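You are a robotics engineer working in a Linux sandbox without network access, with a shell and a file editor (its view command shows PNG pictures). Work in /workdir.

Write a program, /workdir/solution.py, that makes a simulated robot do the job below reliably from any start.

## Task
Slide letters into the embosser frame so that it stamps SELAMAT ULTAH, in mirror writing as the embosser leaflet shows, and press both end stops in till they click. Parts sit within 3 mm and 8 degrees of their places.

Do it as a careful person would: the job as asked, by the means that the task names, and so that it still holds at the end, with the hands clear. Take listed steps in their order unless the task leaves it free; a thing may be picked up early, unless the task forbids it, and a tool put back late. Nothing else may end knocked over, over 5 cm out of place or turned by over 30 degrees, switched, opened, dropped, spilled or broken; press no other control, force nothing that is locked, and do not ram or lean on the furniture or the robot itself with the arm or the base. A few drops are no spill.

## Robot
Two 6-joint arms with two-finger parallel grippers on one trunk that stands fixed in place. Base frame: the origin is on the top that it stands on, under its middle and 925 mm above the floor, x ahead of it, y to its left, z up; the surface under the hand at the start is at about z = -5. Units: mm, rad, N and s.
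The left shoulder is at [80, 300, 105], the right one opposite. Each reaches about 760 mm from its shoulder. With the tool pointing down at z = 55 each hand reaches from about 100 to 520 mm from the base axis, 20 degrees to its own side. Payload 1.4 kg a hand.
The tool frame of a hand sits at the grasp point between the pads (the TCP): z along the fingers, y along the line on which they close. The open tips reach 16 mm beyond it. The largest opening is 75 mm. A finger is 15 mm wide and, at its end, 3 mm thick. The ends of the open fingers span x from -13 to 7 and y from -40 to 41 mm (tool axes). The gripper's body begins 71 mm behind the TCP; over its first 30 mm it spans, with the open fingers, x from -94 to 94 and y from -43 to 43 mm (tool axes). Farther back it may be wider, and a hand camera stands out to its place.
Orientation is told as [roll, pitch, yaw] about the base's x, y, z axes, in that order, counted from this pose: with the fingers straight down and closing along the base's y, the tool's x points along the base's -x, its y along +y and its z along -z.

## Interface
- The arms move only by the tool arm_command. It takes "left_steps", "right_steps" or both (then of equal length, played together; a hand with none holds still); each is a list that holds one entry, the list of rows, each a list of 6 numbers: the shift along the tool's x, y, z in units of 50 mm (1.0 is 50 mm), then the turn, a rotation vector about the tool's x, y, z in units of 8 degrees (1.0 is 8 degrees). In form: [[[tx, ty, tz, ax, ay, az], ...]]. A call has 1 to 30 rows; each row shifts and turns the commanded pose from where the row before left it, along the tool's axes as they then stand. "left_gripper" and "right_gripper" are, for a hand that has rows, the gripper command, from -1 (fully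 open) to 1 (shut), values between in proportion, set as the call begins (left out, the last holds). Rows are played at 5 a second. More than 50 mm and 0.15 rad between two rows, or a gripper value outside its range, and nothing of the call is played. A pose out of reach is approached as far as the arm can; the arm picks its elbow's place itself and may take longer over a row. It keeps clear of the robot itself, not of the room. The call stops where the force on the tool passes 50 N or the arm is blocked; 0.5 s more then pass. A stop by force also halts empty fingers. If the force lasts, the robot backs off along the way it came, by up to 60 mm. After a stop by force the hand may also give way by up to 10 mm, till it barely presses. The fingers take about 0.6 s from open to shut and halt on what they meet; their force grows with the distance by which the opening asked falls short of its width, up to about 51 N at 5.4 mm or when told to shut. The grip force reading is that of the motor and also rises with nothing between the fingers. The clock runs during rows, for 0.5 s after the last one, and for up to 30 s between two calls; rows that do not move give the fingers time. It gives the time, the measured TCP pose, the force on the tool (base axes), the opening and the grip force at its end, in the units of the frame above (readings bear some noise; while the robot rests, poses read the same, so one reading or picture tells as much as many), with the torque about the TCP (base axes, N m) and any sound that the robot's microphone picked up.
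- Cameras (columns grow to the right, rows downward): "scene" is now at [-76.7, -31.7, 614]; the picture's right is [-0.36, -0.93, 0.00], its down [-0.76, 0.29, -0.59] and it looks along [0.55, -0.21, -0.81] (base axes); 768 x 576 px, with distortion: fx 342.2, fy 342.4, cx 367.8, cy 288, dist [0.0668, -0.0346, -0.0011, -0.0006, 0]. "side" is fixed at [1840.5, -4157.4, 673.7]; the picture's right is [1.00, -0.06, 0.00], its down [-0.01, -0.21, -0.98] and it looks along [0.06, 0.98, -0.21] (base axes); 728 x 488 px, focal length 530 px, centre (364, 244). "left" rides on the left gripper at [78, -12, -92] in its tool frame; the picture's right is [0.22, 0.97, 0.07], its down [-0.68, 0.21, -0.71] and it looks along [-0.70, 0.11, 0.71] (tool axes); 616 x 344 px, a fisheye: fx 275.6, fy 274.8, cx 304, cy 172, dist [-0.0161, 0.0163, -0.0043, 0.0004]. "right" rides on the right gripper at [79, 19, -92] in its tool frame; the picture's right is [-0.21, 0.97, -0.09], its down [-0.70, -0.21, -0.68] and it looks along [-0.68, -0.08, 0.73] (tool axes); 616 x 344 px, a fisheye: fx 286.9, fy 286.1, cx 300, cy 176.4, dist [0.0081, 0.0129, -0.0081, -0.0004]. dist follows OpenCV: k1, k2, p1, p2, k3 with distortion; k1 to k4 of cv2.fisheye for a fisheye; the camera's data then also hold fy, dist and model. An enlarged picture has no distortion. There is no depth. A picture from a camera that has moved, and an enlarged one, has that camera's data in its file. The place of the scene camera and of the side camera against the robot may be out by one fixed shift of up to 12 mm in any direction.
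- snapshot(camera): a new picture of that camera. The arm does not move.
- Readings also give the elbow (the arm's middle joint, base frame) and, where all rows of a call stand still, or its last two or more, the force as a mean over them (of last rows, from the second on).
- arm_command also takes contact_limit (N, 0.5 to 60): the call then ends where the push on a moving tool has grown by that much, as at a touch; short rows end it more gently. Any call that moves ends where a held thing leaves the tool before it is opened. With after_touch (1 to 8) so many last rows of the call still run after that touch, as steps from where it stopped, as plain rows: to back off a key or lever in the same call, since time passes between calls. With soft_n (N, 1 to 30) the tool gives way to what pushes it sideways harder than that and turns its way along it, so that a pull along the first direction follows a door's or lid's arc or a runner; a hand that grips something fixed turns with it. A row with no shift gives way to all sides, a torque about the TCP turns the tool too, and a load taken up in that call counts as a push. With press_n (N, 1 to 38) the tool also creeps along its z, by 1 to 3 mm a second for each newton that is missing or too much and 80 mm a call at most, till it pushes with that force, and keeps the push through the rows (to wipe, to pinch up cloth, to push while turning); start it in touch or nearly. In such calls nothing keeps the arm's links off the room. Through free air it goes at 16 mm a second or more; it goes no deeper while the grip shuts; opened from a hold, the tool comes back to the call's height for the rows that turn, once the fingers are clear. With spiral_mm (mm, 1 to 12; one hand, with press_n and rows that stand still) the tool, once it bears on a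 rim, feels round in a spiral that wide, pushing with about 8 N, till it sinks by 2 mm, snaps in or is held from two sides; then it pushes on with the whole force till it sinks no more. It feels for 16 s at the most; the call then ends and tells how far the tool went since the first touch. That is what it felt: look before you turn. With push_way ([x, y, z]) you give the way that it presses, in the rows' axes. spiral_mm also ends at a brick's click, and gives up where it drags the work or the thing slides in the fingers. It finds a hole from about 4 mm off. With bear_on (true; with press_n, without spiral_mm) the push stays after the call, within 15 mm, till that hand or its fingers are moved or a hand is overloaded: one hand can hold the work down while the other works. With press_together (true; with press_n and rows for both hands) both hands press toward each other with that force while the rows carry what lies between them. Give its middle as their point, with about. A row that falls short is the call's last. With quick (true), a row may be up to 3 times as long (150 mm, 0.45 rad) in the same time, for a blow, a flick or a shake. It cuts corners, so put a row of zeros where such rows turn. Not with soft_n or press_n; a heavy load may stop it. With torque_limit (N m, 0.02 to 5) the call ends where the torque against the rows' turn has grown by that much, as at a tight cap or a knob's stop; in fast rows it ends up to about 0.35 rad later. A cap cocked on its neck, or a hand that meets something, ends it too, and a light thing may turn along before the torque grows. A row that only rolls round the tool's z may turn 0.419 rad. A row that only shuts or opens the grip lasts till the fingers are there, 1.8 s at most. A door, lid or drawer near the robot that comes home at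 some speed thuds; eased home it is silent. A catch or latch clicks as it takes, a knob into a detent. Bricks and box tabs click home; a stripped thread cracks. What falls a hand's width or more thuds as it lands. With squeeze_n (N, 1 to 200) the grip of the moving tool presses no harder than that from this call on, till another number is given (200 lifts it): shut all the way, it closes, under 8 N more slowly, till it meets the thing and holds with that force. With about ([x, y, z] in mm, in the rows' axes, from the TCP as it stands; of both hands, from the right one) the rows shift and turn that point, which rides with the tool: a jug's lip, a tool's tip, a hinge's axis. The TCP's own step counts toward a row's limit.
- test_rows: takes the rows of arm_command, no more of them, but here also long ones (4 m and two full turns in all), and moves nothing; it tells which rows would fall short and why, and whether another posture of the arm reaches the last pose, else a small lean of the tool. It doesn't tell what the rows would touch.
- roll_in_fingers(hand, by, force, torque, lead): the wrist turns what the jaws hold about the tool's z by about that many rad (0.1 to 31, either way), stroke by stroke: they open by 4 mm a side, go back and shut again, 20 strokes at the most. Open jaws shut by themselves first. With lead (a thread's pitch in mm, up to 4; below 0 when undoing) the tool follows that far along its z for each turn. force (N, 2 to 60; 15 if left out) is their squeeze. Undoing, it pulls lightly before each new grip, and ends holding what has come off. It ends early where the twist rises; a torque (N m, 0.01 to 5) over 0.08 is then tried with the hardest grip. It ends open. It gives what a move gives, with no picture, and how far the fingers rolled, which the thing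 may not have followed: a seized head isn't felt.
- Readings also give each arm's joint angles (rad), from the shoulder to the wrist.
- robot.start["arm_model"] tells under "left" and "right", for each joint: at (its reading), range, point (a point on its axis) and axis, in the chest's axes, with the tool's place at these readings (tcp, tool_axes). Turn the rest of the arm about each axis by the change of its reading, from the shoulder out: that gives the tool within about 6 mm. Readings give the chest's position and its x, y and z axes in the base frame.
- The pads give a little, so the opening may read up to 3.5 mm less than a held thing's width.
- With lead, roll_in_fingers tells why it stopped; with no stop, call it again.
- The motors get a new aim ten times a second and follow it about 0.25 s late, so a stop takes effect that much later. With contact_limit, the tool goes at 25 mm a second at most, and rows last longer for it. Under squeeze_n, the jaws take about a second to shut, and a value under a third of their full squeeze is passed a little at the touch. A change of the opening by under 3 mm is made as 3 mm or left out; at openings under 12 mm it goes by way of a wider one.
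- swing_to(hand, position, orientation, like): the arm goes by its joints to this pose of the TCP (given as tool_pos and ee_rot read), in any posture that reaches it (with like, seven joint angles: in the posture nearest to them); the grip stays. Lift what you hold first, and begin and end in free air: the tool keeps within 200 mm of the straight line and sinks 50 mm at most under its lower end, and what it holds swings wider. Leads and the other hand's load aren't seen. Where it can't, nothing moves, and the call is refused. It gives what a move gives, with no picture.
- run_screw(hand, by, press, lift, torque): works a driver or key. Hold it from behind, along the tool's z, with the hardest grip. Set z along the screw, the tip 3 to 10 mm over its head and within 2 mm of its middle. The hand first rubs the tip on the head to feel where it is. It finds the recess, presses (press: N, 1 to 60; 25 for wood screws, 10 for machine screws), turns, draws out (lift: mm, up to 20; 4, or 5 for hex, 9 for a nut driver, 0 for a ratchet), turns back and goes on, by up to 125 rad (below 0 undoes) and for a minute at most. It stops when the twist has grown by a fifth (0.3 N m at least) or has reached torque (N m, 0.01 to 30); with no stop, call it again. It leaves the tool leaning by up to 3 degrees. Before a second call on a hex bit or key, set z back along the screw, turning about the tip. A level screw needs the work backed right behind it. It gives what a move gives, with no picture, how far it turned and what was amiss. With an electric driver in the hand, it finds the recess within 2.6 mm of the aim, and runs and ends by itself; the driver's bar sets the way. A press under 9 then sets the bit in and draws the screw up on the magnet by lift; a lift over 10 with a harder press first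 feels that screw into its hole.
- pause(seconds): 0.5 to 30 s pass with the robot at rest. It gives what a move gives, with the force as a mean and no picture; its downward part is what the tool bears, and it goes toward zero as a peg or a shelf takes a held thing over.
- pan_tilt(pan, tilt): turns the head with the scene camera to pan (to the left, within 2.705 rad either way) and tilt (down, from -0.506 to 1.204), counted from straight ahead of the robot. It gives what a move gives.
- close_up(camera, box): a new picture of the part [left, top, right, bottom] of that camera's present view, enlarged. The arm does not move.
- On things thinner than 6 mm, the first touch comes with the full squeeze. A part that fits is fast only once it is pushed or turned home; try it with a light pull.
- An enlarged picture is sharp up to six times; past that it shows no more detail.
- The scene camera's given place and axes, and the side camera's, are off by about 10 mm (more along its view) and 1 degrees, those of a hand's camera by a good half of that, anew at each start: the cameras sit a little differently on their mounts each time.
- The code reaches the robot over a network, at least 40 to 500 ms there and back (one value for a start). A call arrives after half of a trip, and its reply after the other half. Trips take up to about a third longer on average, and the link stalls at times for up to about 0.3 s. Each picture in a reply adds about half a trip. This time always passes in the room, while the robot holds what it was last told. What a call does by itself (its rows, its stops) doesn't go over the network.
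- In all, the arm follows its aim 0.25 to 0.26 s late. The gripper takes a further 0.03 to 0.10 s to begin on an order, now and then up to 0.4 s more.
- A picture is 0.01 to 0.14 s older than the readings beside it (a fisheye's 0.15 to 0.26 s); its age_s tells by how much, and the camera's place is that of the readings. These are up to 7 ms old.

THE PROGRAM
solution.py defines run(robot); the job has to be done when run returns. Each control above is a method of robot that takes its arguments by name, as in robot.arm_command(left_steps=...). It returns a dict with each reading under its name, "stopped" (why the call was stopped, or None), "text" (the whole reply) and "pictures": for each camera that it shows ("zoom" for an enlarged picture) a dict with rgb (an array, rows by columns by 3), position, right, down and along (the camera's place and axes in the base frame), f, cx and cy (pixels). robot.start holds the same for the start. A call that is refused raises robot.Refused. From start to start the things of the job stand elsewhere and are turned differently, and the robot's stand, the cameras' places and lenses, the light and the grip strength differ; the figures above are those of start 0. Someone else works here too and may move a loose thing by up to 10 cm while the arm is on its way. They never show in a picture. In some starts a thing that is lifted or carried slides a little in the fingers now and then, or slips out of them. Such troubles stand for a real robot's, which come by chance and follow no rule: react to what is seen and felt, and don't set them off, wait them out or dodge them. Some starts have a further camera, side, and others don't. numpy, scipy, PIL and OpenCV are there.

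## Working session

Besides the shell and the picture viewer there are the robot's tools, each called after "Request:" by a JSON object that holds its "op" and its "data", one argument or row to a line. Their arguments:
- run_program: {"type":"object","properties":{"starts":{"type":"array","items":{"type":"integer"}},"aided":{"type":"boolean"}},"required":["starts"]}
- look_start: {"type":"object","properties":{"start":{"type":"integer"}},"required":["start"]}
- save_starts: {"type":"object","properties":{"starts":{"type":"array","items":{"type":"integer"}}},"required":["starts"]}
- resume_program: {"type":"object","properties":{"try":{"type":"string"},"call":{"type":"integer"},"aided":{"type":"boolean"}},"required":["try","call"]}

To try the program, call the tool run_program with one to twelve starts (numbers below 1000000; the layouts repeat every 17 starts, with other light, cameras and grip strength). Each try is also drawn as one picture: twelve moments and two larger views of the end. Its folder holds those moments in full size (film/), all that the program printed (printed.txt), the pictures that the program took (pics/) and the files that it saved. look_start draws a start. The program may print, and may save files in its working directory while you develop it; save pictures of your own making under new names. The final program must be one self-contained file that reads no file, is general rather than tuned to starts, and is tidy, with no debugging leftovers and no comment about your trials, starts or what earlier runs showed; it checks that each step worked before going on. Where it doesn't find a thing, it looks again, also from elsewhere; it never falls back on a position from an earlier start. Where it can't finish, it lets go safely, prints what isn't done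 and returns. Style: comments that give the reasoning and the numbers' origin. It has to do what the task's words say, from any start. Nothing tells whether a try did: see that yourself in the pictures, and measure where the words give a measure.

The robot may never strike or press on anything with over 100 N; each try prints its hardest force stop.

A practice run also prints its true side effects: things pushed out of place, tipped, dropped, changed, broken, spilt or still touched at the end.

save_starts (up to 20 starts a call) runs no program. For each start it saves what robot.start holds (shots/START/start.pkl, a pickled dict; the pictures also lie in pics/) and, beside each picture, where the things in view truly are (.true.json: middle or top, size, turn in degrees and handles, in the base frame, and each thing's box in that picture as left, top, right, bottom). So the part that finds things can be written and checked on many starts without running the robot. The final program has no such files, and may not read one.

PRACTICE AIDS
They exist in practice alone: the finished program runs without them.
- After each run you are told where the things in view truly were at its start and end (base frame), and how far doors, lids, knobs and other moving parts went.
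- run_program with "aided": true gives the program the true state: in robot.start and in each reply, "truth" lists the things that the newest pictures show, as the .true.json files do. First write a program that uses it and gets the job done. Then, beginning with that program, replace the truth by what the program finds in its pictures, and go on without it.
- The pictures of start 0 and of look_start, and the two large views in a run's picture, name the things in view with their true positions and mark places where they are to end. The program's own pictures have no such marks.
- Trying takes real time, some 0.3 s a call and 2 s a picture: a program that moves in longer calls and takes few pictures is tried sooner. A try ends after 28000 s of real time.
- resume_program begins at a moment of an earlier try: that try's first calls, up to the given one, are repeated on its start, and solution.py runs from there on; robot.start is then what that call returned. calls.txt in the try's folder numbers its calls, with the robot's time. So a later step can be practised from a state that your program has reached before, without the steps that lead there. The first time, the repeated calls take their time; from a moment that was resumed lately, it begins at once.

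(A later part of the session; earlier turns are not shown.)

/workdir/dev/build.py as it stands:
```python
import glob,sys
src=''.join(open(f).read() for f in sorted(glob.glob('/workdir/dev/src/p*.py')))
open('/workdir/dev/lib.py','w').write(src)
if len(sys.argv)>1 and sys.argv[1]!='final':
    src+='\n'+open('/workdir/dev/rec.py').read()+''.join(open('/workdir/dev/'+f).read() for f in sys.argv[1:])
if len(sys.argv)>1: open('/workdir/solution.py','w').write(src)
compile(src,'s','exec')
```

```bash
cd /workdir/dev && cat src/p0_head.py src/p1_geometry.py src/p2_picture.py
```

```text
"""Sets SELAMAT ULTAH in the embosser frame and presses both end stops in.

The leaflet says "drop in at the left, slide to the right": S E L A M A T and an end stop in
the far channel, then U L T A H and an end stop in the near one. The letters are mirrored, so
the first of a word ends at the right, and their heads point away from the robot.

The arms are read some degrees and up to a centimetre wrong, while a part has half a
millimetre of play in its pocket, and the scene camera may hang metres away. So all is done
with the hand cameras: they are calibrated on their own fingers and on the board, and every
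grasp and insertion is steered by what one picture shows of fingers, part and frame together.

Lengths are in mm and angles in rad. A pose is a 4 x 4 matrix, or a stack of them.
"""
import copy
import itertools
from collections import Counter, namedtuple

import cv2
import numpy as np
from scipy.spatial import ConvexHull
from scipy.spatial.transform import Rotation


# ---------------------------------------------------------------------------------------------
# Poses
# ---------------------------------------------------------------------------------------------

DEG = np.pi / 180
X, Y, Z = 0, 1, 2


def shift(x=0.0, y=0.0, z=0.0):
    offset = np.stack(np.broadcast_arrays(x, y, z), -1)
    pose = np.tile(np.eye(4), offset.shape[:-1] + (1, 1))
    pose[..., :3, 3] = offset
    return pose


def turn(axis, angle):
    pose = np.tile(np.eye(4), np.shape(angle) + (1, 1))
    i, j = (axis + 1) % 3, (axis + 2) % 3
    pose[..., i, i] = pose[..., j, j] = np.cos(angle)
    pose[..., j, i] = np.sin(angle)
    pose[..., i, j] = -np.sin(angle)
    return pose


def inv(pose):
    return np.linalg.inv(pose)


def place_of(pose):
    return pose[..., :3, 3]


def apply(pose, points):
    """Points (n x 3, or a single one) carried by a pose, or by each pose of a stack."""
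    points = np.asarray(points, float)
    turned = points @ np.swapaxes(pose[..., :3, :3], -1, -2)
    return turned + (pose[..., None, :3, 3] if pose.ndim > 2 and points.ndim > 1 else place_of(pose))


def from_step(step):
    """The pose for a step of six numbers: a shift, then a rotation vector."""
    pose = shift(*step[:3])
    pose[:3, :3] = Rotation.from_rotvec(step[3:]).as_matrix()
    return pose


def to_step(pose):
    return np.r_[place_of(pose), Rotation.from_matrix(pose[:3, :3]).as_rotvec()]


def yaw_of(pose):
    return np.arctan2(pose[..., Y, X], pose[..., X, X])


def length(vectors):
    return np.linalg.norm(vectors, axis=-1)


def unit(vectors):
    return vectors / np.maximum(length(vectors), 1e-9)[..., None]


def grid(*axes):
    """All combinations of the given values, as one flat array for each axis."""
    return [values.ravel() for values in np.meshgrid(*axes, indexing="ij")]


FINGERS_DOWN = turn(Y, np.pi)


# ---------------------------------------------------------------------------------------------
# Shapes
#
# The sizes are the set's nominal ones, measured in close-ups. A real set is larger or smaller
# by one factor across and another in height; both are measured when the job begins.
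# ---------------------------------------------------------------------------------------------

ROWS = ("SELAMAT", "ULTAH")     # far channel, near channel
STOP = "stop"
BLANK = "tile"                  # a tile whose letter hasn't been seen
SAME_HALF_TURNED = ("S", "H", STOP)

# A part's axes: x along the channel, y toward the letter's head, z up from the middle of its foot.
TILE_BODY = np.array([20.0, 19.0, 19.0])
TILE_FOOT = np.array([20.0, 26.0, 2.8])     # runs under the channel's lips
FOOT_CHAMFER = 1.7
LETTER_SIZE = np.array([11.3, 13.7])        # between the middles of the outer strokes
STROKE_RADIUS = 1.1
LETTER_TOP = 22.0
STOP_BODY = np.array([22.2, 25.8, 18.3])

# The strokes as they read unmirrored, in a unit square. F and K are spare tiles of the set,
# listed so that they aren't taken for an E or an A.
STROKES = {
    "S": [[(1, .85), (.75, 1), (.25, 1), (0, .82), (0, .65), (.25, .53), (.75, .47), (1, .35),
           (1, .18), (.75, 0), (.25, 0), (0, .15)]],
    "E": [[(1, 1), (0, 1), (0, 0), (1, 0)], [(0, .5), (.8, .5)]],
    "L": [[(0, 1), (0, 0), (1, 0)]],
    "A": [[(0, 0), (.5, 1), (1, 0)], [(.18, .35), (.82, .35)]],
    "M": [[(0, 0), (0, 1), (.5, .35), (1, 1), (1, 0)]],
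    "T": [[(0, 1), (1, 1)], [(.5, 1), (.5, 0)]],
    "U": [[(0, 1), (0, .2), (.25, 0), (.75, 0), (1, .2), (1, 1)]],
    "H": [[(0, 0), (0, 1)], [(1, 0), (1, 1)], [(0, .5), (1, .5)]],
    "F": [[(1, 1), (0, 1), (0, 0)], [(0, .5), (.8, .5)]],
    "K": [[(0, 0), (0, 1)], [(1, 1), (0, .45)], [(.3, .6), (1, 0)]],
}

# The frame's axes are those of the parts in it, from the middle of its underside.
FRAME_TOP = 20.0
CHANNEL_DEPTH = 7.0
ROW_Y = (23.0, -23.0)
ROW_START = (-80.75, -60.55)    # the pocket's left wall
ROW_END = (84.1, 64.1)          # the channel's closed end
POCKET = np.array([23.4, 27.0])
SLOT_WIDTH = 20.2               # between the lips
RAIL_HALF = np.array([92.0, 19.0])
RAIL_FOOT = 13.5
FRAME_HALF = np.array([96.0, 46.0])
HOLDER_HALF = np.array([111.0, 61.0])       # round the blocks that hold the frame's corners
HOLDER_TOP = 8.0
FILLED_TOP = FRAME_TOP - CHANNEL_DEPTH + LETTER_TOP

# The board, in the frame's axes. A white line runs round it.
BOARD_Y = 30.0
BOARD_HALF = np.array([380.0, 165.0])
BORDER_HALF = np.array([366.0, 150.6])
BORDER_HEIGHT = 0.6
BOARD_THICKNESS = 13.0
LEAFLET_LEAN = 0.47             # it stands behind the board and recedes by this much for each mm of height

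# Sections through a finger in tool axes: z, x of the back and front edge, y of the inner and
# outer face counted from half the opening.
FINGER = ((16.0, -4.9, 6.7, -0.4, 2.3), (-11.9, -29.3, 7.7, 0.45, 6.7), (-55.0, -67.3, 8.6, 3.0, 24.0))
FINGERTIPS = np.array([0.0, 0.0, 16.0])
PAD_MIDDLE = np.array([-0.5, 0.0, 12.0])    # of the patch that holds a part

# Materials, numbered by how bright they are in a picture's red channel.
DARK, BACKGROUND, TEAL, WHITE = -1, 0, 0.25, 1


def prism(corners, low, high):
    return np.array([(x, y, z) for x, y in corners for z in (low, high)], float)


def rectangle(half_x, half_y):
    """Its corners, anticlockwise."""
    return np.array([(-half_x, -half_y), (half_x, -half_y), (half_x, half_y), (-half_x, half_y)])


def sample_lines(lines, spacing):
    """Points spread along straight lines, and the lines' direction at each."""
    points, directions = [], []
    for a, b in lines:
        count = max(1, int(length(b - a) / spacing))
        points += [a + (b - a) * (k + 0.5) / count for k in range(count)]
        directions += [unit(b - a)] * count
    return np.array(points), np.array(directions)


class Solid:
    """A union of convex pieces, each given as a material and its corners."""

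    def __init__(self, pieces, spacing=1.2, creases=True):
        self.pieces, self.creases, self.planes = pieces, creases, []
        self.corners = np.vstack([corners for _, corners in pieces])
        lines = []
        for _, corners in pieces:
            planes = ConvexHull(corners).equations
            planes = planes[np.unique(planes.round(4) + 0.0, axis=0, return_index=True)[1]]
            on_plane = np.abs(corners @ planes[:, :3].T + planes[:, 3]) < 1e-3
            # Lines under 1.6 mm only stand for the round ends of strokes.
            lines += [(corners[i], corners[j]) for i, j in itertools.combinations(range(len(corners)), 2)
                      if (on_plane[i] & on_plane[j]).sum() >= 2 and length(corners[i] - corners[j]) > 1.6]
            self.planes.append(planes)
        self.points, self.directions = sample_lines(lines, spacing)

    def above(self, height):
        """The same solid, with only those of its edges whose z is greater than this."""
        upper, kept = copy.copy(self), self.points[:, Z] > height
        upper.points, upper.directions = self.points[kept], self.directions[kept]
        return upper

    def among(self, things):
        """The same solid, partly hidden by the (solid, pose in this one's axes) pairs."""
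        whole = copy.copy(self)
        whole.pieces = self.pieces + [piece for solid, _ in things for piece in solid.pieces]
        whole.planes = self.planes + [planes @ inv(pose) for solid, pose in things for planes in solid.planes]
        return whole

    def _cast(self, eye, rays):
        """For each ray the distance, material and normal of what it meets first."""
        distance = np.full(len(rays), np.inf)
        material = np.full(len(rays), BACKGROUND, float)
        normal = np.zeros((len(rays), 3))
        for planes, (piece_material, _) in zip(self.planes, self.pieces):
            slope = rays @ planes[:, :3].T
            slope[np.abs(slope) < 1e-12] = 1e-12
            crossing = -(planes[:, :3] @ eye + planes[:, 3]) / slope
            entries = np.where(slope < 0, crossing, -np.inf)
            entry = entries.max(1)
            hit = (entry < np.where(slope > 0, crossing, np.inf).min(1)) & (entry > 0) & (entry < distance)
            distance[hit], material[hit] = entry[hit], piece_material
            normal[hit] = planes[entries.argmax(1)[hit], :3]
        return distance, material, normal

    def edges(self, eye):
        """The edge points seen from eye: place, direction, a way across, and whether that way is
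        the brighter side (1), the darker (-1) or may be either (0)."""
        rays = self.points - eye
        distance = length(rays)
        across = np.cross(unit(rays), self.directions)
        broadside = length(across) > 0.25
        across = unit(across)
        # A ray just to each side of a point tells whether it is hidden, and what the edge parts.
        (far_a, a, normal_a), (far_b, b, normal_b) = (
            self._cast(eye, unit(rays + side * across)) for side in (0.05, -0.05))
        crease = ((normal_a * normal_b).sum(1) < 0.5) & (a != DARK) & self.creases
        seen = (np.abs(np.minimum(far_a, far_b) - distance) < 0.4) & ((a != b) | crease) & broadside
        brighter = np.where(np.abs(a - b) > 1.5, np.sign(a - b), 0)
        return self.points[seen], self.directions[seen], across[seen], brighter[seen]


class Outline:
    """Level closed loops with the brighter side on their left."""

    def __init__(self, loops, spacing):
        lines = [line for loop in loops for line in zip(loop, np.roll(loop, -1, 0))]
        self.points, self.directions = sample_lines(lines, spacing)

    def edges(self, _eye):
        return self.points, self.directions, np.cross([0, 0, 1], self.directions), np.ones(len(self.points))


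def letter_lines(letter):
    return [(np.array(line) - 0.5) * LETTER_SIZE * [-1, 1] for line in STROKES.get(letter, [])]


def body_of(kind):
    return STOP_BODY if kind == STOP else TILE_BODY


def part_solid(kind, scale):
    body = body_of(kind)
    if kind == STOP:
        return Solid([(TEAL, prism(rectangle(*body[:2] / 2), 0, body[Z]) * scale)])
    half_x, half_y = TILE_FOOT[:2] / 2
    foot = np.vstack([rectangle(half_x, half_y - FOOT_CHAMFER), rectangle(half_x - FOOT_CHAMFER, half_y)])
    pieces = [(WHITE, prism(rectangle(*body[:2] / 2), TILE_FOOT[Z], body[Z])),
              (WHITE, prism(foot, 0, TILE_FOOT[Z]))]
    for line in letter_lines(kind):
        for a, b in zip(line, line[1:]):
            along = unit(b - a) * STROKE_RADIUS
            across = np.array([-along[1], along[0]])
            stroke = [end + out * beyond * along + side * across for end, out in ((a, -1), (b, 1))
                      for beyond, side in ((0, 1), (0, -1), (0.9, 0.5), (0.9, -0.5))]
            pieces.append((DARK, prism(stroke, body[Z], LETTER_TOP)))
    return Solid([(material, corners * scale) for material, corners in pieces])


def fingers_solid(gap):
    pieces = []
    for side in (-1, 1):
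        sections = [[(x, side * (gap / 2 + y), z) for x in (back, front) for y in (inner, outer)]
                    for z, back, front, inner, outer in FINGER]
        pieces += [(DARK, np.array(low + high)) for low, high in zip(sections, sections[1:])]
    return Solid(pieces, creases=False)


def holder_solid(scale):
    """The room that the frame takes up, with its corner blocks and both rows filled."""
    rows = np.array([ROW_END[0], ROW_Y[0] + TILE_BODY[Y] / 2])
    return Solid([(WHITE, prism(rectangle(*half), 0, top) * scale)
                  for half, top in ((HOLDER_HALF, HOLDER_TOP), (FRAME_HALF, FRAME_TOP), (rows, FILLED_TOP))])


def channel_side(start, end):
    """The far side of a pocket and its slot. The lip begins with a step of 1.4 mm and a lead-in of 2.9 mm."""
    lips, wall = start + POCKET[X], POCKET[Y] / 2
    return np.array([(start, wall), (lips, wall), (lips, wall - 1.4), (lips + 2.9, SLOT_WIDTH / 2), (end, SLOT_WIDTH / 2)])


def frame_solid(scale, extra_pieces):
    """The two bright rails, built of end blocks, walls and lips. The dark base has rounded edges, so it only hides."""
    pieces, (half_x, half_y), wall = [], RAIL_HALF, POCKET[Y] / 2
    for y, start, end in zip(ROW_Y, ROW_START, ROW_END):
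        blocks = [(np.transpose(grid(xs, (-half_y, half_y))), RAIL_FOOT) for xs in ((-half_x, start), (end, half_x))]
        for side in ([1, 1], [1, -1]):
            blocks += [(np.transpose(grid((start, end), (wall, half_y))) * side, RAIL_FOOT),
                       (np.vstack([channel_side(start, end)[1:], (end, wall)]) * side, RAIL_FOOT + TILE_FOOT[Z])]
        pieces += [(WHITE, prism(corners + [0, y], low, FRAME_TOP) * scale) for corners, low in blocks]
    base = Solid([(DARK, prism(rectangle(*FRAME_HALF), 0, RAIL_FOOT - 1) * scale)])
    return Solid(pieces + extra_pieces, spacing=2.0).among([(base, np.eye(4))])


def frame_outline(scale):
    """Only the edges of the frame's bright top, for pictures from farther off."""
    loops = []
    for y, start, end in zip(ROW_Y, ROW_START, ROW_END):
        side = channel_side(start, end)
        loops += [loop + [0, y] for loop in (rectangle(*RAIL_HALF), np.vstack([side, side[::-1] * [1, -1]]))]
    return Outline([np.c_[loop, np.full(len(loop), FRAME_TOP)] * scale for loop in loops], 2.0)


def border_outline(scale):
    return Outline([np.c_[rectangle(*BORDER_HALF) + [0, BOARD_Y], np.full(4, BORDER_HEIGHT)] * scale], 4.0)


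# ---------------------------------------------------------------------------------------------
# Pictures, and fitting shapes to their edges
# ---------------------------------------------------------------------------------------------

# Grain makes slopes of 1 or 2 grey levels a pixel; at this one an edge is half sure.
SURE_SLOPE = 4.3


class Picture:
    """An enlarged, and so undistorted, picture of a hand camera."""

    def __init__(self, data, arm):
        self.rgb = cv2.GaussianBlur(np.asarray(data["rgb"], np.float32), (0, 0), 0.7)
        # On a root scale, which keeps the contrast of mid-grey, edges in the hand's shadow count too.
        self.root = 2 * np.sqrt(128 * (self.rgb + 8))
        self.focal, self.centre = data["f"], np.array([data["cx"], data["cy"]])
        self.size = np.array(self.rgb.shape[1::-1])
        self.arm, self.joints, self.gap = arm, arm.joints, arm.gap
        self.correction = np.zeros(6)       # what the board shows of the camera's pose beyond the readings

    @property
    def tool(self):
        return self.arm.true_pose(self.joints) @ from_step(self.correction)

    @property
    def camera(self):
        return self.tool @ self.arm.mount

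    def pixels(self, points):
        """Where points given in the camera's axes appear."""
        return points[..., :2] / np.maximum(points[..., 2:], 1.0) * self.focal + self.centre

    def rays(self, pixels):
        return np.concatenate([(pixels - self.centre) / self.focal, np.ones_like(pixels[..., :1])], -1)

    def on_level(self, pixels, height):
        """Where the rays through these pixels meet a level plane."""
        camera = self.camera
        rays = self.rays(np.asarray(pixels, float)) @ camera[:3, :3].T
        return place_of(camera) + rays * (height - camera[Z, 3]) / np.minimum(rays[..., 2:], -1e-3)

    def inside(self, pixels, margin=2):
        return ((pixels >= margin) & (pixels < self.size - 1 - margin)).all(-1)

    def colours(self, points, hidden):
        """The colours at a table of points (base axes), and whether the picture shows each."""
        points = apply(inv(self.camera), points)
        pixels = self.pixels(points)
        return read(self.rgb, pixels), self.inside(pixels) & (points[..., Z] > 20) & (read(hidden, pixels) == 0)

    def cover(self, things, margin, only=None):
        """A mask of what the (solid, pose in the camera's axes) pairs hide, wider by margin pixels;
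        if a material is given, only of their pieces of that."""
        mask = np.zeros(self.rgb.shape[:2], np.uint8)
        for solid, pose in things:
            for material, corners in solid.pieces:
                points = apply(pose, corners)
                if points[:, Z].max() > 20 and only in (None, material):
                    hull = cv2.convexHull(self.pixels(points).round().astype(np.int32))
                    cv2.fillConvexPoly(mask, hull, 1)
                    cv2.polylines(mask, [hull], True, 1, 1 + 2 * int(margin))
        return mask

    def behind_hand(self):
        """A mask of the fingers, wider by 1 mm at their tips, and of the gripper's body."""
        tool = inv(self.arm.mount)
        mask = self.cover([(fingers_solid(self.gap), tool)], 1 + self.focal / 130)
        columns, rows = np.meshgrid(np.arange(self.size[0]), np.arange(self.size[1]))
        rays = self.rays(np.dstack([columns, rows]).astype(float)) @ tool[:3, :3]
        # From the camera, the body hides all that is more than 72 degrees off the tool's z.
        mask[-rays[..., X] > 3 * rays[..., Z]] = 1
        return mask


def read(image, pixels):
    """An image's values between its pixels."""
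    pixels = np.atleast_2d(pixels).astype(np.float32)
    table = pixels if pixels.ndim == 3 else pixels[:, None]
    values = cv2.remap(image, table[..., 0], table[..., 1], cv2.INTER_LINEAR, borderMode=cv2.BORDER_REPLICATE)
    return values if pixels.ndim == 3 else values[:, 0]


class Edges:
    """The edge points of a shape at a pose (in the camera's axes) that a picture should show."""

    def __init__(self, picture, shape, pose, hidden=None):
        points, directions, across, brighter = shape.edges(place_of(inv(pose)))
        pixels = picture.pixels(apply(pose, points))
        seen = picture.inside(pixels) & (apply(pose, points)[:, Z] > 20)
        if hidden is not None and seen.any():
            seen &= read(hidden, pixels) == 0
        self.picture, self.points, self.pixels, self.brighter = picture, points[seen], pixels[seen], brighter[seen]
        along, across = (picture.pixels(apply(pose, self.points + 0.1 * way[seen])) - self.pixels
                         for way in (directions, across))
        self.along = unit(along)
        self.normals = self.along[:, ::-1] * [-1, 1]
        self.normals *= np.sign((across * self.normals).sum(1))[:, None]
        self.found, self.weights = self.pixels, np.zeros(len(self.points))

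    def profiles(self, offsets, ridge=None):
        """For each point, how steeply the colour changes at these offsets (pixels) across its edge or,
        with a ridge image, how high that is there."""
        line = self.pixels[:, None] + offsets[:, None] * self.normals[:, None]
        image = self.picture.root if ridge is None else ridge
        values = np.mean([read(image, line + side * self.along[:, None]) for side in (-1.5, 0, 1.5)], 0)
        if ridge is not None:
            return values
        slope = np.gradient(values, offsets[1] - offsets[0], axis=1)
        return length(slope) * (slope[..., 0] * self.brighter[:, None] >= 0)

    def search(self, reach, ridge=None):
        """Looks for the highest peak of each profile, up to reach pixels off."""
        if not len(self.points):
            return self
        step = float(np.clip(reach / 12, 0.5, 1.0))
        offsets = np.arange(-int(reach / step) - 1, int(reach / step) + 2) * step
        strength = self.profiles(offsets, ridge)
        before, here, after = strength[:, :-2], strength[:, 1:-1], strength[:, 2:]
        peaks = here * (here > before) * (here >= after)
        best = np.arange(len(peaks)), (peaks * np.exp(-(offsets[1:-1] / reach) ** 2)).argmax(1)
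        between = 0.5 * (before - after) / np.minimum(before - 2 * here + after, -1e-6)
        offset = offsets[1:-1][best[1]] + step * np.clip(between[best], -0.5, 0.5)
        self.found = self.pixels + offset[:, None] * self.normals
        self.weights = np.minimum(peaks[best] / (2 * SURE_SLOPE), 1)
        return self

    def misses(self, pose):
        """How far across its edge each point was found from where this pose puts it, in pixels."""
        return ((self.found - self.picture.pixels(apply(pose, self.points))) * self.normals).sum(1)

    def slopes(self, pose_for, count):
        """How the points move across their edges with each of count numbers that set the pose."""
        now = self.misses(pose_for(np.zeros(count)))
        return np.stack([(now - self.misses(pose_for(1e-4 * way))) / 1e-4 for way in np.eye(count)], 1)

    def share(self, pose, within):
        """The share of the points that were found within so many pixels of where the pose puts
        them. A step of 16 grey levels counts half; grain and thin seams hardly count."""
        if len(self.points) < 20:
            return 0.0
        step = length(np.subtract(*(read(self.picture.root, self.found + side * self.normals) for side in (3, -3))))
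        return np.mean((np.abs(self.misses(pose)) < within) * (self.weights > 0.25) * step ** 2 / (step ** 2 + 16 ** 2))


def robust(misses, width):
    """Weights that fade for points that have caught a wrong edge."""
    return 1 / (1 + (misses / width) ** 2) ** 2


def fit(picture, shape, pose, hidden, doubt, reach, axes=None):
    """Moves a shape from a guessed pose (camera's axes) onto the picture's edges.

    doubt is how wrong the guess may be along and about the given axes, or else the shape's own.
    reach is how far off, in mm, its edges are looked for at first. Returns the pose and the share
    of the edge points that agree with it.
    """
    doubt = np.asarray(doubt, float)
    per_mm = picture.focal / max(pose[Z, 3], 60.0)
    axes = pose if axes is None else axes
    guess, total = inv(axes) @ pose, np.zeros(6)

    def pose_for(change):
        return axes @ from_step(total + change) @ guess

    last = max(1.5, 0.4 * per_mm)
    for width in np.r_[np.geomspace(max(reach * per_mm, last), last, 5), last]:
        edges = Edges(picture, shape, pose, hidden).search(width)
        if len(edges.points) < 20:
            return pose, 0.0
        misses, slopes = edges.misses(pose), edges.slopes(pose_for, 6)
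        change = np.zeros(6)
        for narrowing in (1, 2, 3, 3):
            # Neighbouring points err together, so each counts as if it were off by the search's width.
            weights = edges.weights * robust(misses - slopes @ change, width / narrowing) * (2 / width) ** 2
            change = np.linalg.solve(slopes.T @ (slopes * weights[:, None]) + np.diag(doubt ** -2),
                                     slopes.T @ (weights * misses) - total / doubt ** 2)
        pose = pose_for(change)
        total += change
    return pose, edges.share(pose, 0.6 * last)


def locate(picture, shape, pose, hidden, doubt, axes=None):
    """As fit, for a shape whose edges lie so close side by side that a fit could catch the wrong
    ones. All shifts up to three times the doubt are scanned first, and the best three refined."""
    axes, spread = pose if axes is None else axes, np.asarray(doubt[:3], float)
    edges = Edges(picture, shape, pose, hidden)
    if len(edges.points) < 20:
        return pose, 0.0

    def pose_for(change):
        return axes @ shift(*change) @ inv(axes) @ pose

    pitch = spread.max() / 5
    shifts = np.stack(grid(*(np.arange(-count, count + 1) * pitch for count in np.round(3 * spread / pitch))), 1)
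    shifts = shifts[length(shifts / spread) <= 3.3]
    moves = (shifts @ edges.slopes(pose_for, 3).T).round().astype(int)
    reach = np.abs(moves).max() + 1
    strength = edges.profiles(np.arange(-reach, reach + 1.0))
    sure = strength ** 2 / (strength ** 2 + SURE_SLOPE ** 2)
    # At the rim of the scan, a shift has to match better by 0.05.
    odds = 0.005 * length(shifts / spread) ** 2
    scores = sure[np.arange(len(sure)), moves + reach].mean(1) - odds
    found = []
    for _ in range(3):
        best = scores.argmax()
        fitted, share = fit(picture, shape, pose_for(shifts[best]), hidden, doubt, max(2 * pitch, 1.2), axes)
        found.append((share - odds[best], fitted, share))
        scores[np.abs(moves - moves[best]).mean(1) < 2] = -np.inf
    return max(found, key=lambda each: each[0])[1:]
```

```bash
cd /workdir/dev && python3 build.py hooks.py && ls -la ../solution.py && cat src/p3_arm.py src/p4_board.py
```

```text
-rw-r--r-- 1 agent agent 102143 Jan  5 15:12 ../solution.py


# ---------------------------------------------------------------------------------------------
# The arms
# ---------------------------------------------------------------------------------------------

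# Link sizes from the robot's arm_model. Joints are counted here as: heading of the arm's plane,
# shoulder, elbow, wrist pitch, wrist swing out of that plane, roll; alike for both arms.
SHOULDER_OUT, SHOULDER_Z = 20.0, 105.0
UPPER_ARM, FOREARM, FOREARM_CRANK, WRIST_LINK = 264.0, 252.2, 0.2404, 74.1
WRIST_TO_TCP = np.array([44.0, 0.0, 166.2])
# Its ranges, less the 5 degrees that the robot keeps from their ends and 2 more for the
# friction allowance. The elbow also stays 0.25 rad short of straight.
JOINT_LOW = np.array([-1.9, -1.41, 0.49, -1.41, -1.41, -1.94])
JOINT_HIGH = np.array([1.9, 1.94, 2.93, 1.425, 1.41, 1.94])
# A link comes to rest about this far short of its command, from either side. Part of that is
# play in the gears, which the motors' readings don't show. Both are measured with a hand camera.
DEAD_BAND = np.array([0.0075, 0.011, 0.008, 0.007, 0.009, 0.009])
PLAY = np.array([0.003, 0.0013, 0.0008, 0.0013, 0.0015, 0.0013])
# N mm for each rad by which a joint trails its command, from the force readings against that lag.
# Sideways, the fingertips thus give about 5 mm for each newton.
STIFFNESS = np.repeat([80e3, 10e3], 3)
FULL_GAP = 75.0
ROW_SHIFT, ROW_TURN, MAX_ROWS = 50.0, 8 * DEG, 30       # arm_command's units and limit


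class Trouble(Exception):
    """A step didn't come out as it should."""


class Arm:
    """One arm with its gripper and camera. Poses are true ones, as far as they are calibrated."""

    def __init__(self, robot, name):
        self.robot, self.name = robot, name
        start = robot.start
        self.base = np.r_[start["arm_model"][name]["point"][0][:2], SHOULDER_Z]
        self.errors = np.zeros(12)      # of the six joints' zeros, the base's place, and three joints' sag
        self.dead_band, self.bias = DEAD_BAND.copy(), np.zeros(6)
        self.lens, self.board_colour, self.heard_click = start["pictures"][name], None, False
        self.joints = self._reading(start)
        self._take(start)
        camera = shift(*self.lens["position"])
        axes = np.array([self.lens[key] for key in ("right", "down", "along")]).T
        camera[:3, :3] = Rotation.from_matrix(axes).as_matrix()
        self.mount = inv(self.read_pose(self.joints)) @ camera
        self.command, self.command_known = self.joints, False

    def _reading(self, reply):
        pose = shift(*reply[self.name + "_tool_pos"])
        pose[:3, :3] = Rotation.from_euler("xyz", reply[self.name + "_ee_rot"]).as_matrix()
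        return self.solve(pose @ FINGERS_DOWN)

    def _take(self, reply):
        reading = self._reading(reply)
        self.joints = np.clip(self.joints, reading - PLAY, reading + PLAY)
        self.gap, self.reply = reply[self.name + "_finger_gap"], reply
        self.heard_click |= any(line.startswith("heard") and ("snap" in line or "click" in line)
                                for line in reply["text"].splitlines())

    def _call(self, control, **arguments):
        try:
            return getattr(self.robot, control)(**arguments)
        except self.robot.Refused as refusal:
            raise Trouble(f"{control} was refused ({refusal})") from refusal

    # Kinematics

    def read_pose(self, joints):
        """The tool's pose as the robot reckons it."""
        heading, shoulder, elbow, pitch, swing, roll = np.moveaxis(joints, -1, 0)
        return (shift(*self.base) @ turn(Z, heading) @ shift(SHOULDER_OUT) @ turn(Y, shoulder)
                @ shift(z=UPPER_ARM) @ turn(Y, elbow - FOREARM_CRANK) @ shift(z=FOREARM)
                @ turn(Y, pitch + FOREARM_CRANK) @ shift(z=WRIST_LINK) @ turn(X, swing) @ turn(Z, roll)
                @ shift(*WRIST_TO_TCP))

    def solve(self, pose):
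        """The inverse of read_pose, with the elbow up. Out of reach, the elbow comes out straight."""
        x, y, z = np.moveaxis(apply(pose, -WRIST_TO_TCP) - self.base, -1, 0)
        heading = np.arctan2(y, x)
        axes = turn(Z, -heading) @ pose
        swing = -np.arcsin(np.clip(axes[..., Y, Z], -1, 1))
        lean = np.arctan2(axes[..., X, Z], axes[..., Z, Z]) % (2 * np.pi)
        out = np.hypot(x, y) - SHOULDER_OUT - WRIST_LINK * np.sin(lean)
        up = z - WRIST_LINK * np.cos(lean)
        bend = np.arccos(np.clip((out ** 2 + up ** 2 - UPPER_ARM ** 2 - FOREARM ** 2)
                                 / (2 * UPPER_ARM * FOREARM), -1, 1))
        shoulder = np.arctan2(out, up) - np.arctan2(FOREARM * np.sin(bend), UPPER_ARM + FOREARM * np.cos(bend))
        elbow = bend + FOREARM_CRANK
        roll = yaw_of(turn(X, -swing) @ turn(Y, -lean) @ axes)
        return np.stack([heading, shoulder, elbow, lean - shoulder - elbow, swing, roll], -1)

    def _bent(self, joints, errors):
        """How far the joints truly stand from their readings. Shoulder, elbow and wrist sag with
        the lever of what they carry, here in metres."""
        _, shoulder, elbow, pitch, _, _ = np.moveaxis(joints, -1, 0)
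        hand = 0.13 * np.sin(shoulder + elbow + pitch)
        forearm = FOREARM / 1000 * (np.sin(shoulder + elbow - FOREARM_CRANK) - 1)
        upper_arm = UPPER_ARM / 1000 * np.sin(shoulder)
        bent = np.zeros_like(joints) + errors[:6]
        bent[..., 1:4] += errors[9:] * np.stack([upper_arm + forearm + hand, forearm + hand, hand], -1)
        return bent

    def true_pose(self, joints, errors=None):
        errors = self.errors if errors is None else errors
        return shift(*errors[6:9]) @ self.read_pose(joints + self._bent(joints, errors))

    def joints_for(self, pose):
        true = self.solve(shift(*-self.errors[6:9]) @ pose)
        joints = true - self._bent(true - self._bent(true, self.errors), self.errors)
        joints[..., 2] = np.where(true[..., 2] < JOINT_LOW[2], np.minimum(true, joints)[..., 2], joints[..., 2])
        return joints

    def leeway(self, pose):
        """How far the joint nearest to its end is from it at this pose; below 0 it is out of reach."""
        joints = self.joints_for(pose)
        return np.minimum(joints - JOINT_LOW, JOINT_HIGH - joints).min(-1)

    @property
    def tool(self):
        return self.true_pose(self.joints)

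    def pressing(self, pose, force):
        """The pose to aim at for the fingertips to stay at this one and push with a force (N, base axes)."""
        joints = self.joints_for(pose)
        tips = apply(self.true_pose(joints + 1e-4 * np.eye(7, 6)), FINGERTIPS)
        return self.true_pose(joints + (tips[:6] - tips[6]) / 1e-4 @ force / STIFFNESS)

    # Motion

    def _play(self, commands, **options):
        """Commands these joint values, one a row. Raises Trouble if the robot doesn't follow."""
        poses = self.read_pose(np.array([self.command, *commands]))
        units = np.repeat([ROW_SHIFT, ROW_TURN], 3)
        rows = []
        for before, after in zip(poses, poses[1:]):
            for left in range(int(length((to_step(inv(before) @ after) / units).reshape(2, 3)).max()) + 1, 0, -1):
                step = to_step(inv(before) @ after) / left
                rows.append((step / units).tolist())
                before = before @ from_step(step)
        for first in range(0, len(rows), MAX_ROWS):
            self._take(self._call("arm_command", **{self.name + "_steps": [rows[first:first + MAX_ROWS]]}, **options))
            if self.reply["stopped"] or "out of reach" in self.reply["text"]:
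                self.command, self.command_known = self.joints, False
                raise Trouble(f"the {self.name} arm stopped: {self.reply['stopped'] or 'out of reach'}")
        self.command = commands[-1]

    def follow(self, path, rest=1, free=True, **options):
        """Takes the joints through a path, each commanded ahead by its dead band so that it
        arrives. Rows of rest let it settle, as a picture is up to 0.26 s old. How a move through
        free air ends is used to aim the next one better."""
        ahead = np.clip(np.diff([self.joints, *path], axis=0) / 0.001, -1, 1)
        commands = list(np.array(path) + ahead * self.dead_band + self.bias)
        # The play is taken up from the side on which each joint was last.
        for joints in path:
            self.joints = np.where(np.abs(joints - path[-1]) > 0.01, joints, self.joints)
        self._play(commands + commands[-1:] * rest, **options)
        if free:
            short = np.clip(path[-1] - self.joints, -0.008, 0.008)
            self.bias = np.clip(self.bias + 0.25 * short, -0.03, 0.03)
            self.dead_band = np.clip(self.dead_band + 0.08 * short * ahead[-1], 0.3 * DEAD_BAND, 2.5 * DEAD_BAND)

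    def move(self, *poses, speed=100.0, **options):
        """Moves the tool in straight lines through these poses, at speed mm/s."""
        path = []
        for before, after in zip((self.tool, *poses), poses):
            step = to_step(inv(before) @ after)
            count = int(max(length(step[:3]), 100 * length(step[3:])) / (speed / 5)) + 1
            path += [self.joints_for(before @ from_step(step * (k + 1) / count)) for k in range(count)]
        self.follow(list(np.clip(path, JOINT_LOW, JOINT_HIGH)), **options)

    def settle(self, pose, across, height):
        """Moves to a pose, and again until the fingertips are within these tolerances (mm) of it:
        the joints stick and slip, so that each move ends a millimetre or two off."""
        bias = self.bias
        for again in range(8):
            self.move(pose)
            off = apply(self.tool, FINGERTIPS) - apply(pose, FINGERTIPS)
            if length(off[:2]) < across and abs(off[Z]) < height:
                return
            if again > 1 and length(off) > 5:
                self.bias = bias
                raise Trouble(f"the {self.name} hand is held {length(off):.0f} mm off its aim")

    def find_command(self):
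        """Rows count from the commanded pose, which no reading tells at the start or after a stop.
        A swing to where the tool already is sets it."""
        if not self.command_known:
            self.command, self.command_known, self.bias = self.joints, True, np.zeros(6)
            self._take(self._call(
                "swing_to", hand=self.name, position=self.reply[self.name + "_tool_pos"],
                orientation=self.reply[self.name + "_ee_rot"], like=self.reply[self.name + "_joint angles"]))

    def set_gap(self, gap):
        if abs(gap - self.gap) > 3:
            self._play([self.command], **{self.name + "_gripper": float(np.clip(1 - 2 * gap / FULL_GAP, -1, 1))})

    def let_go(self, gap):
        """Opens the fingers. They halt on what they touch, so they are raised a little until they are free."""
        for _ in range(5):
            self.set_gap(gap)
            if self.gap >= gap - 3:
                return
            self.rise(2.0)
        raise Trouble(f"the {self.name} fingers don't open")

    def rise(self, by):
        self.move(shift(z=by) @ self.tool, speed=60, free=False)

    @property
    def holding(self):
        return self.gap > 8 and self.reply[self.name + "_grasp_force"] > 10

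    # The camera

    def look(self, point, spread):
        """A picture of about spread rad to each side of a point given in tool axes."""
        ray = unit(apply(inv(self.mount), point))
        middle = unit(ray[:2]) * np.arccos(ray[Z]) * self.lens["f"] + [self.lens["cx"], self.lens["cy"]]
        size = np.array(self.lens["rgb"].shape[1::-1])
        # The enlargement is square whatever the box, so a low box will do, also at the view's rim.
        half = np.array([spread * self.lens["f"], 8])
        middle = np.clip(middle, half, size - half)
        reply = self._call("close_up", camera=self.name, box=np.r_[middle - half, middle + half].round(1).tolist())
        return Picture(reply["pictures"]["zoom"], self)

    def look_at(self, point, width):
        """A picture about width mm across, of a point given in base axes."""
        distance = length(point - place_of(self.tool @ self.mount))
        return self.look(apply(inv(self.tool), point), np.arctan(width / 2 / distance))

    def look_around(self):
        """A wide picture of what lies under the camera and the fingers."""
        return self.look(place_of(self.mount) + [-25, 0, 100], 0.72)

    def calibrate_mount(self):
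        """The camera sits up to a centimetre from its given place; its view of the fingers tells where."""
        picture = self.look([0, 0, -10], 0.6)
        # Toward their roots the fingers differ from the model.
        pose, share = locate(picture, fingers_solid(self.gap).above(-48), inv(self.mount), None,
                             [4, 4, 4, 0.004, 0.004, 0.004])
        if share > 0.5:
            self.mount = inv(pose)
        return share > 0.5


# ---------------------------------------------------------------------------------------------
# The board and the frame, on which the arms are calibrated
# ---------------------------------------------------------------------------------------------

def tints(rgb, board_colour):
    """How much redder and bluer than the board colours are, as logarithms of their ratios to
    green. Shade, exposure and a camera's colour cast change these little."""
    ratios = np.log((rgb + 4) / (board_colour + 4))
    return ratios[..., 0] - ratios[..., 1], ratios[..., 2] - ratios[..., 1]


def is_blue(rgb, board_colour):
    red, blue = tints(rgb, board_colour)
    return (red - blue < 0.25) & (red > -0.22)


def is_pink(rgb, board_colour):
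    red, blue = tints(rgb, board_colour)
    return (red > 0.3) & (red + blue > 0.05)


def is_teal(rgb, board_colour):
    red, blue = tints(rgb, board_colour)
    return (red < -0.1) & (red + 0.5 * blue < -0.28)


def white_lines(picture):
    """How far thin bright lines on the board's blue stand out, at each pixel."""
    ground = cv2.morphologyEx(picture.rgb, cv2.MORPH_OPEN, np.ones((11, 11)))
    ridge = cv2.GaussianBlur((picture.rgb - ground)[..., 0], (0, 0), 1.0)
    return np.clip(ridge - 15, 0, None) * is_blue(ground, picture.arm.board_colour)


def level_table(x, y, z):
    """Points on a level grid, with a row for each x and a column for each y."""
    return np.dstack(np.broadcast_arrays(x[:, None], y[None], z))


class Board:
    """Where the board, the frame and the leaflet are, and how large the set is."""

    # x, y, z and yaw of the frame's seat; size across and in height; the frame's play in its seat.
    DOUBT = np.array([100, 100, 8, 0.3, 0.08, 0.12, 1.0, 1.0, 0.01])
    # The task gives 2 to 6 degrees and some millimetres for all errors of an arm together.
    ARM_DOUBT = np.array([0.015, 0.03, 0.03, 0.05, 0.04, 0.05, 12, 8, 5, 0.05, 0.05, 0.05])
    PICTURE_DOUBT = np.repeat([1.0, 0.005], 3)

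    def __init__(self, pictures, arms):
        for arm in arms:
            colours = np.vstack([picture.rgb[picture.behind_hand() == 0][::20]
                                 for picture in pictures if picture.arm is arm])
            bluish = colours[(colours[:, 2] > colours[:, 0]) & (colours[:, 2] > 30)]
            if len(bluish) < 0.05 * len(colours):
                raise Trouble("the board isn't in view")
            arm.board_colour = np.median(bluish, 0)
        values = self._calibrate(pictures, arms, self._guess_place(pictures))
        self.seat, self.frame = self._poses(values)
        self.scale = values[[4, 4, 5]]
        self.middle = self.seat @ shift(y=BOARD_Y * self.scale[Y])
        self.half = BOARD_HALF * self.scale[X]
        self.top = self.seat[Z, 3]
        self.table = self.top - BOARD_THICKNESS * self.scale[Z]
        self.leaflet = self._find_leaflet(pictures)
        self.holder = holder_solid(self.scale)
        self.solids = {kind: part_solid(kind, self.scale) for kind in (*STROKES, STOP, BLANK)}

    @staticmethod
    def _guess_place(pictures):
        """The frame is the large pink patch with blue all round it."""
        points = level_table(np.arange(100.0, 620, 5), np.arange(-500.0, 501, 5), FRAME_TOP)
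        pink, blue, seen = np.zeros((3, *points.shape[:2]))
        for picture in pictures:
            colours, shown = picture.colours(points, picture.behind_hand())
            pink += shown * is_pink(colours, picture.arm.board_colour)
            blue += shown * is_blue(colours, picture.arm.board_colour)
            seen += shown
        pink, blue = (cv2.blur(count / np.maximum(seen, 1), cells)
                      for count, cells in ((pink, (34, 16)), (blue, (60, 44))))
        best = np.unravel_index((pink * blue).argmax(), pink.shape)
        if pink[best] < 0.3 or blue[best] < 0.3:
            raise Trouble("the embosser frame isn't in view")
        return points[best][:2]

    @staticmethod
    def _poses(values):
        seat = shift(*values[:3]) @ turn(Z, values[3])
        return seat, seat @ shift(*values[6:8]) @ turn(Z, values[8])

    def _calibrate(self, pictures, arms, place):
        """Fits the board, the arms' errors and a small correction for each picture, all at once, to
        the white line and the frame's outline in all pictures. The frame faces the robot."""
        shapes = border_outline(np.ones(3)), frame_outline(np.ones(3))
        doubt = np.r_[self.DOUBT, np.tile(self.ARM_DOUBT, len(arms)), np.tile(self.PICTURE_DOUBT, len(pictures))]
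        guess = np.r_[place, 5.0, -np.pi / 2, 1.0, 1.0, np.zeros(len(doubt) - 6)]
        values = guess.copy()
        views = [(picture, picture.behind_hand(), (white_lines(picture), None),
                  np.r_[:9, 9 + 12 * arms.index(picture.arm) + np.r_[:12], 9 + 12 * len(arms) + 6 * k + np.r_[:6]])
                 for k, picture in enumerate(pictures)]
        for reach in (130, 90, 60, 40, 25, 25, 16, 10, 6, 4, 2.5, 2):
            terms = []
            for picture, hidden, ridges, own in views:
                # The frame has many edges side by side, so it is left out until the line is close.
                for which in range(2 if reach <= 25 else 1):
                    def pose_for(change):
                        now = values[own] + change
                        tool = picture.arm.true_pose(picture.joints, now[9:21]) @ from_step(now[21:])
                        return inv(tool @ picture.arm.mount) @ self._poses(now)[which] @ np.diag([*now[[4, 4, 5]], 1])

                    edges = Edges(picture, shapes[which], pose_for(0), hidden).search(reach, ridges[which])
                    if len(edges.points):
                        terms.append((own, edges.weights, edges.misses(pose_for(0)), edges.slopes(pose_for, len(own))))
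            step = np.zeros(len(values))
            for narrowing in (1, 1.5, 2, 3):
                matrix, vector = np.diag(doubt ** -2), (guess - values) / doubt ** 2
                for own, found, misses, slopes in terms:
                    weights = found * robust(misses - slopes @ step[own], reach / narrowing) / reach ** 2
                    matrix[np.ix_(own, own)] += slopes.T @ (slopes * weights[:, None])
                    vector[own] += slopes.T @ (weights * misses)
                step = np.linalg.solve(matrix, vector)
            values += step
        if not terms or np.concatenate([(found > 0.25) & (np.abs(off) < 1) for _, found, off, _ in terms]).mean() < 0.55:
            raise Trouble("the board and the frame don't fit the pictures")
        for picture, _, _, own in views:
            picture.arm.errors, picture.correction = values[own[9:21]], values[own[21:]]
        return values[:9]

    def _find_leaflet(self, pictures):
        """The pose of the leaflet's face. Its foot shows as a thin dark line behind the board."""
        edge = self.middle @ shift(0, self.half[Y], self.table - self.top)
        gaps, skews = np.arange(0.0, 110), np.arange(-6, 6.1, 0.5) * DEG
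        points = level_table(np.arange(-150.0, 151, 6), gaps, 0.0)
        dark, seen = np.zeros((2, len(skews), len(gaps)))
        for picture in pictures:
            hidden = picture.behind_hand()
            for k, skew in enumerate(skews):
                colours, shown = picture.colours(apply(edge @ turn(Z, skew), points), hidden)
                line = cv2.morphologyEx(np.log(colours[..., 0] + 4), cv2.MORPH_BLACKHAT, np.ones((1, 15))) > 0.3
                dark[k] += (shown & line & ~is_blue(colours, picture.arm.board_colour)).sum(0)
                seen[k] += shown.sum(0)
        share = dark / (seen + 10) * (gaps > 12)
        skew, gap = np.unravel_index(share.argmax(), share.shape)
        # Where no such line shows, it is safest to take the leaflet to be close behind the board.
        foot = turn(Z, skews[skew]) @ shift(y=gaps[gap] - 4) if share.max() > 0.2 else shift(y=12)
        return edge @ foot @ turn(X, -np.arctan(LEAFLET_LEAN * self.scale[Y] / self.scale[Z]))

    def beyond_edge(self, points):
        """How far outside the board points lie; below 0 they are over it."""
        return (np.abs(apply(inv(self.middle), points)[..., :2]) - self.half).max(-1)

    def floor(self, point):
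        return self.top if self.beyond_edge(point) < 0 else self.table

    def in_channel(self, row, x):
        """The pose, in the frame's axes, of a part that stands in a channel at this nominal x."""
        return shift(*np.array([x, ROW_Y[row], FRAME_TOP - CHANNEL_DEPTH]) * self.scale)
```

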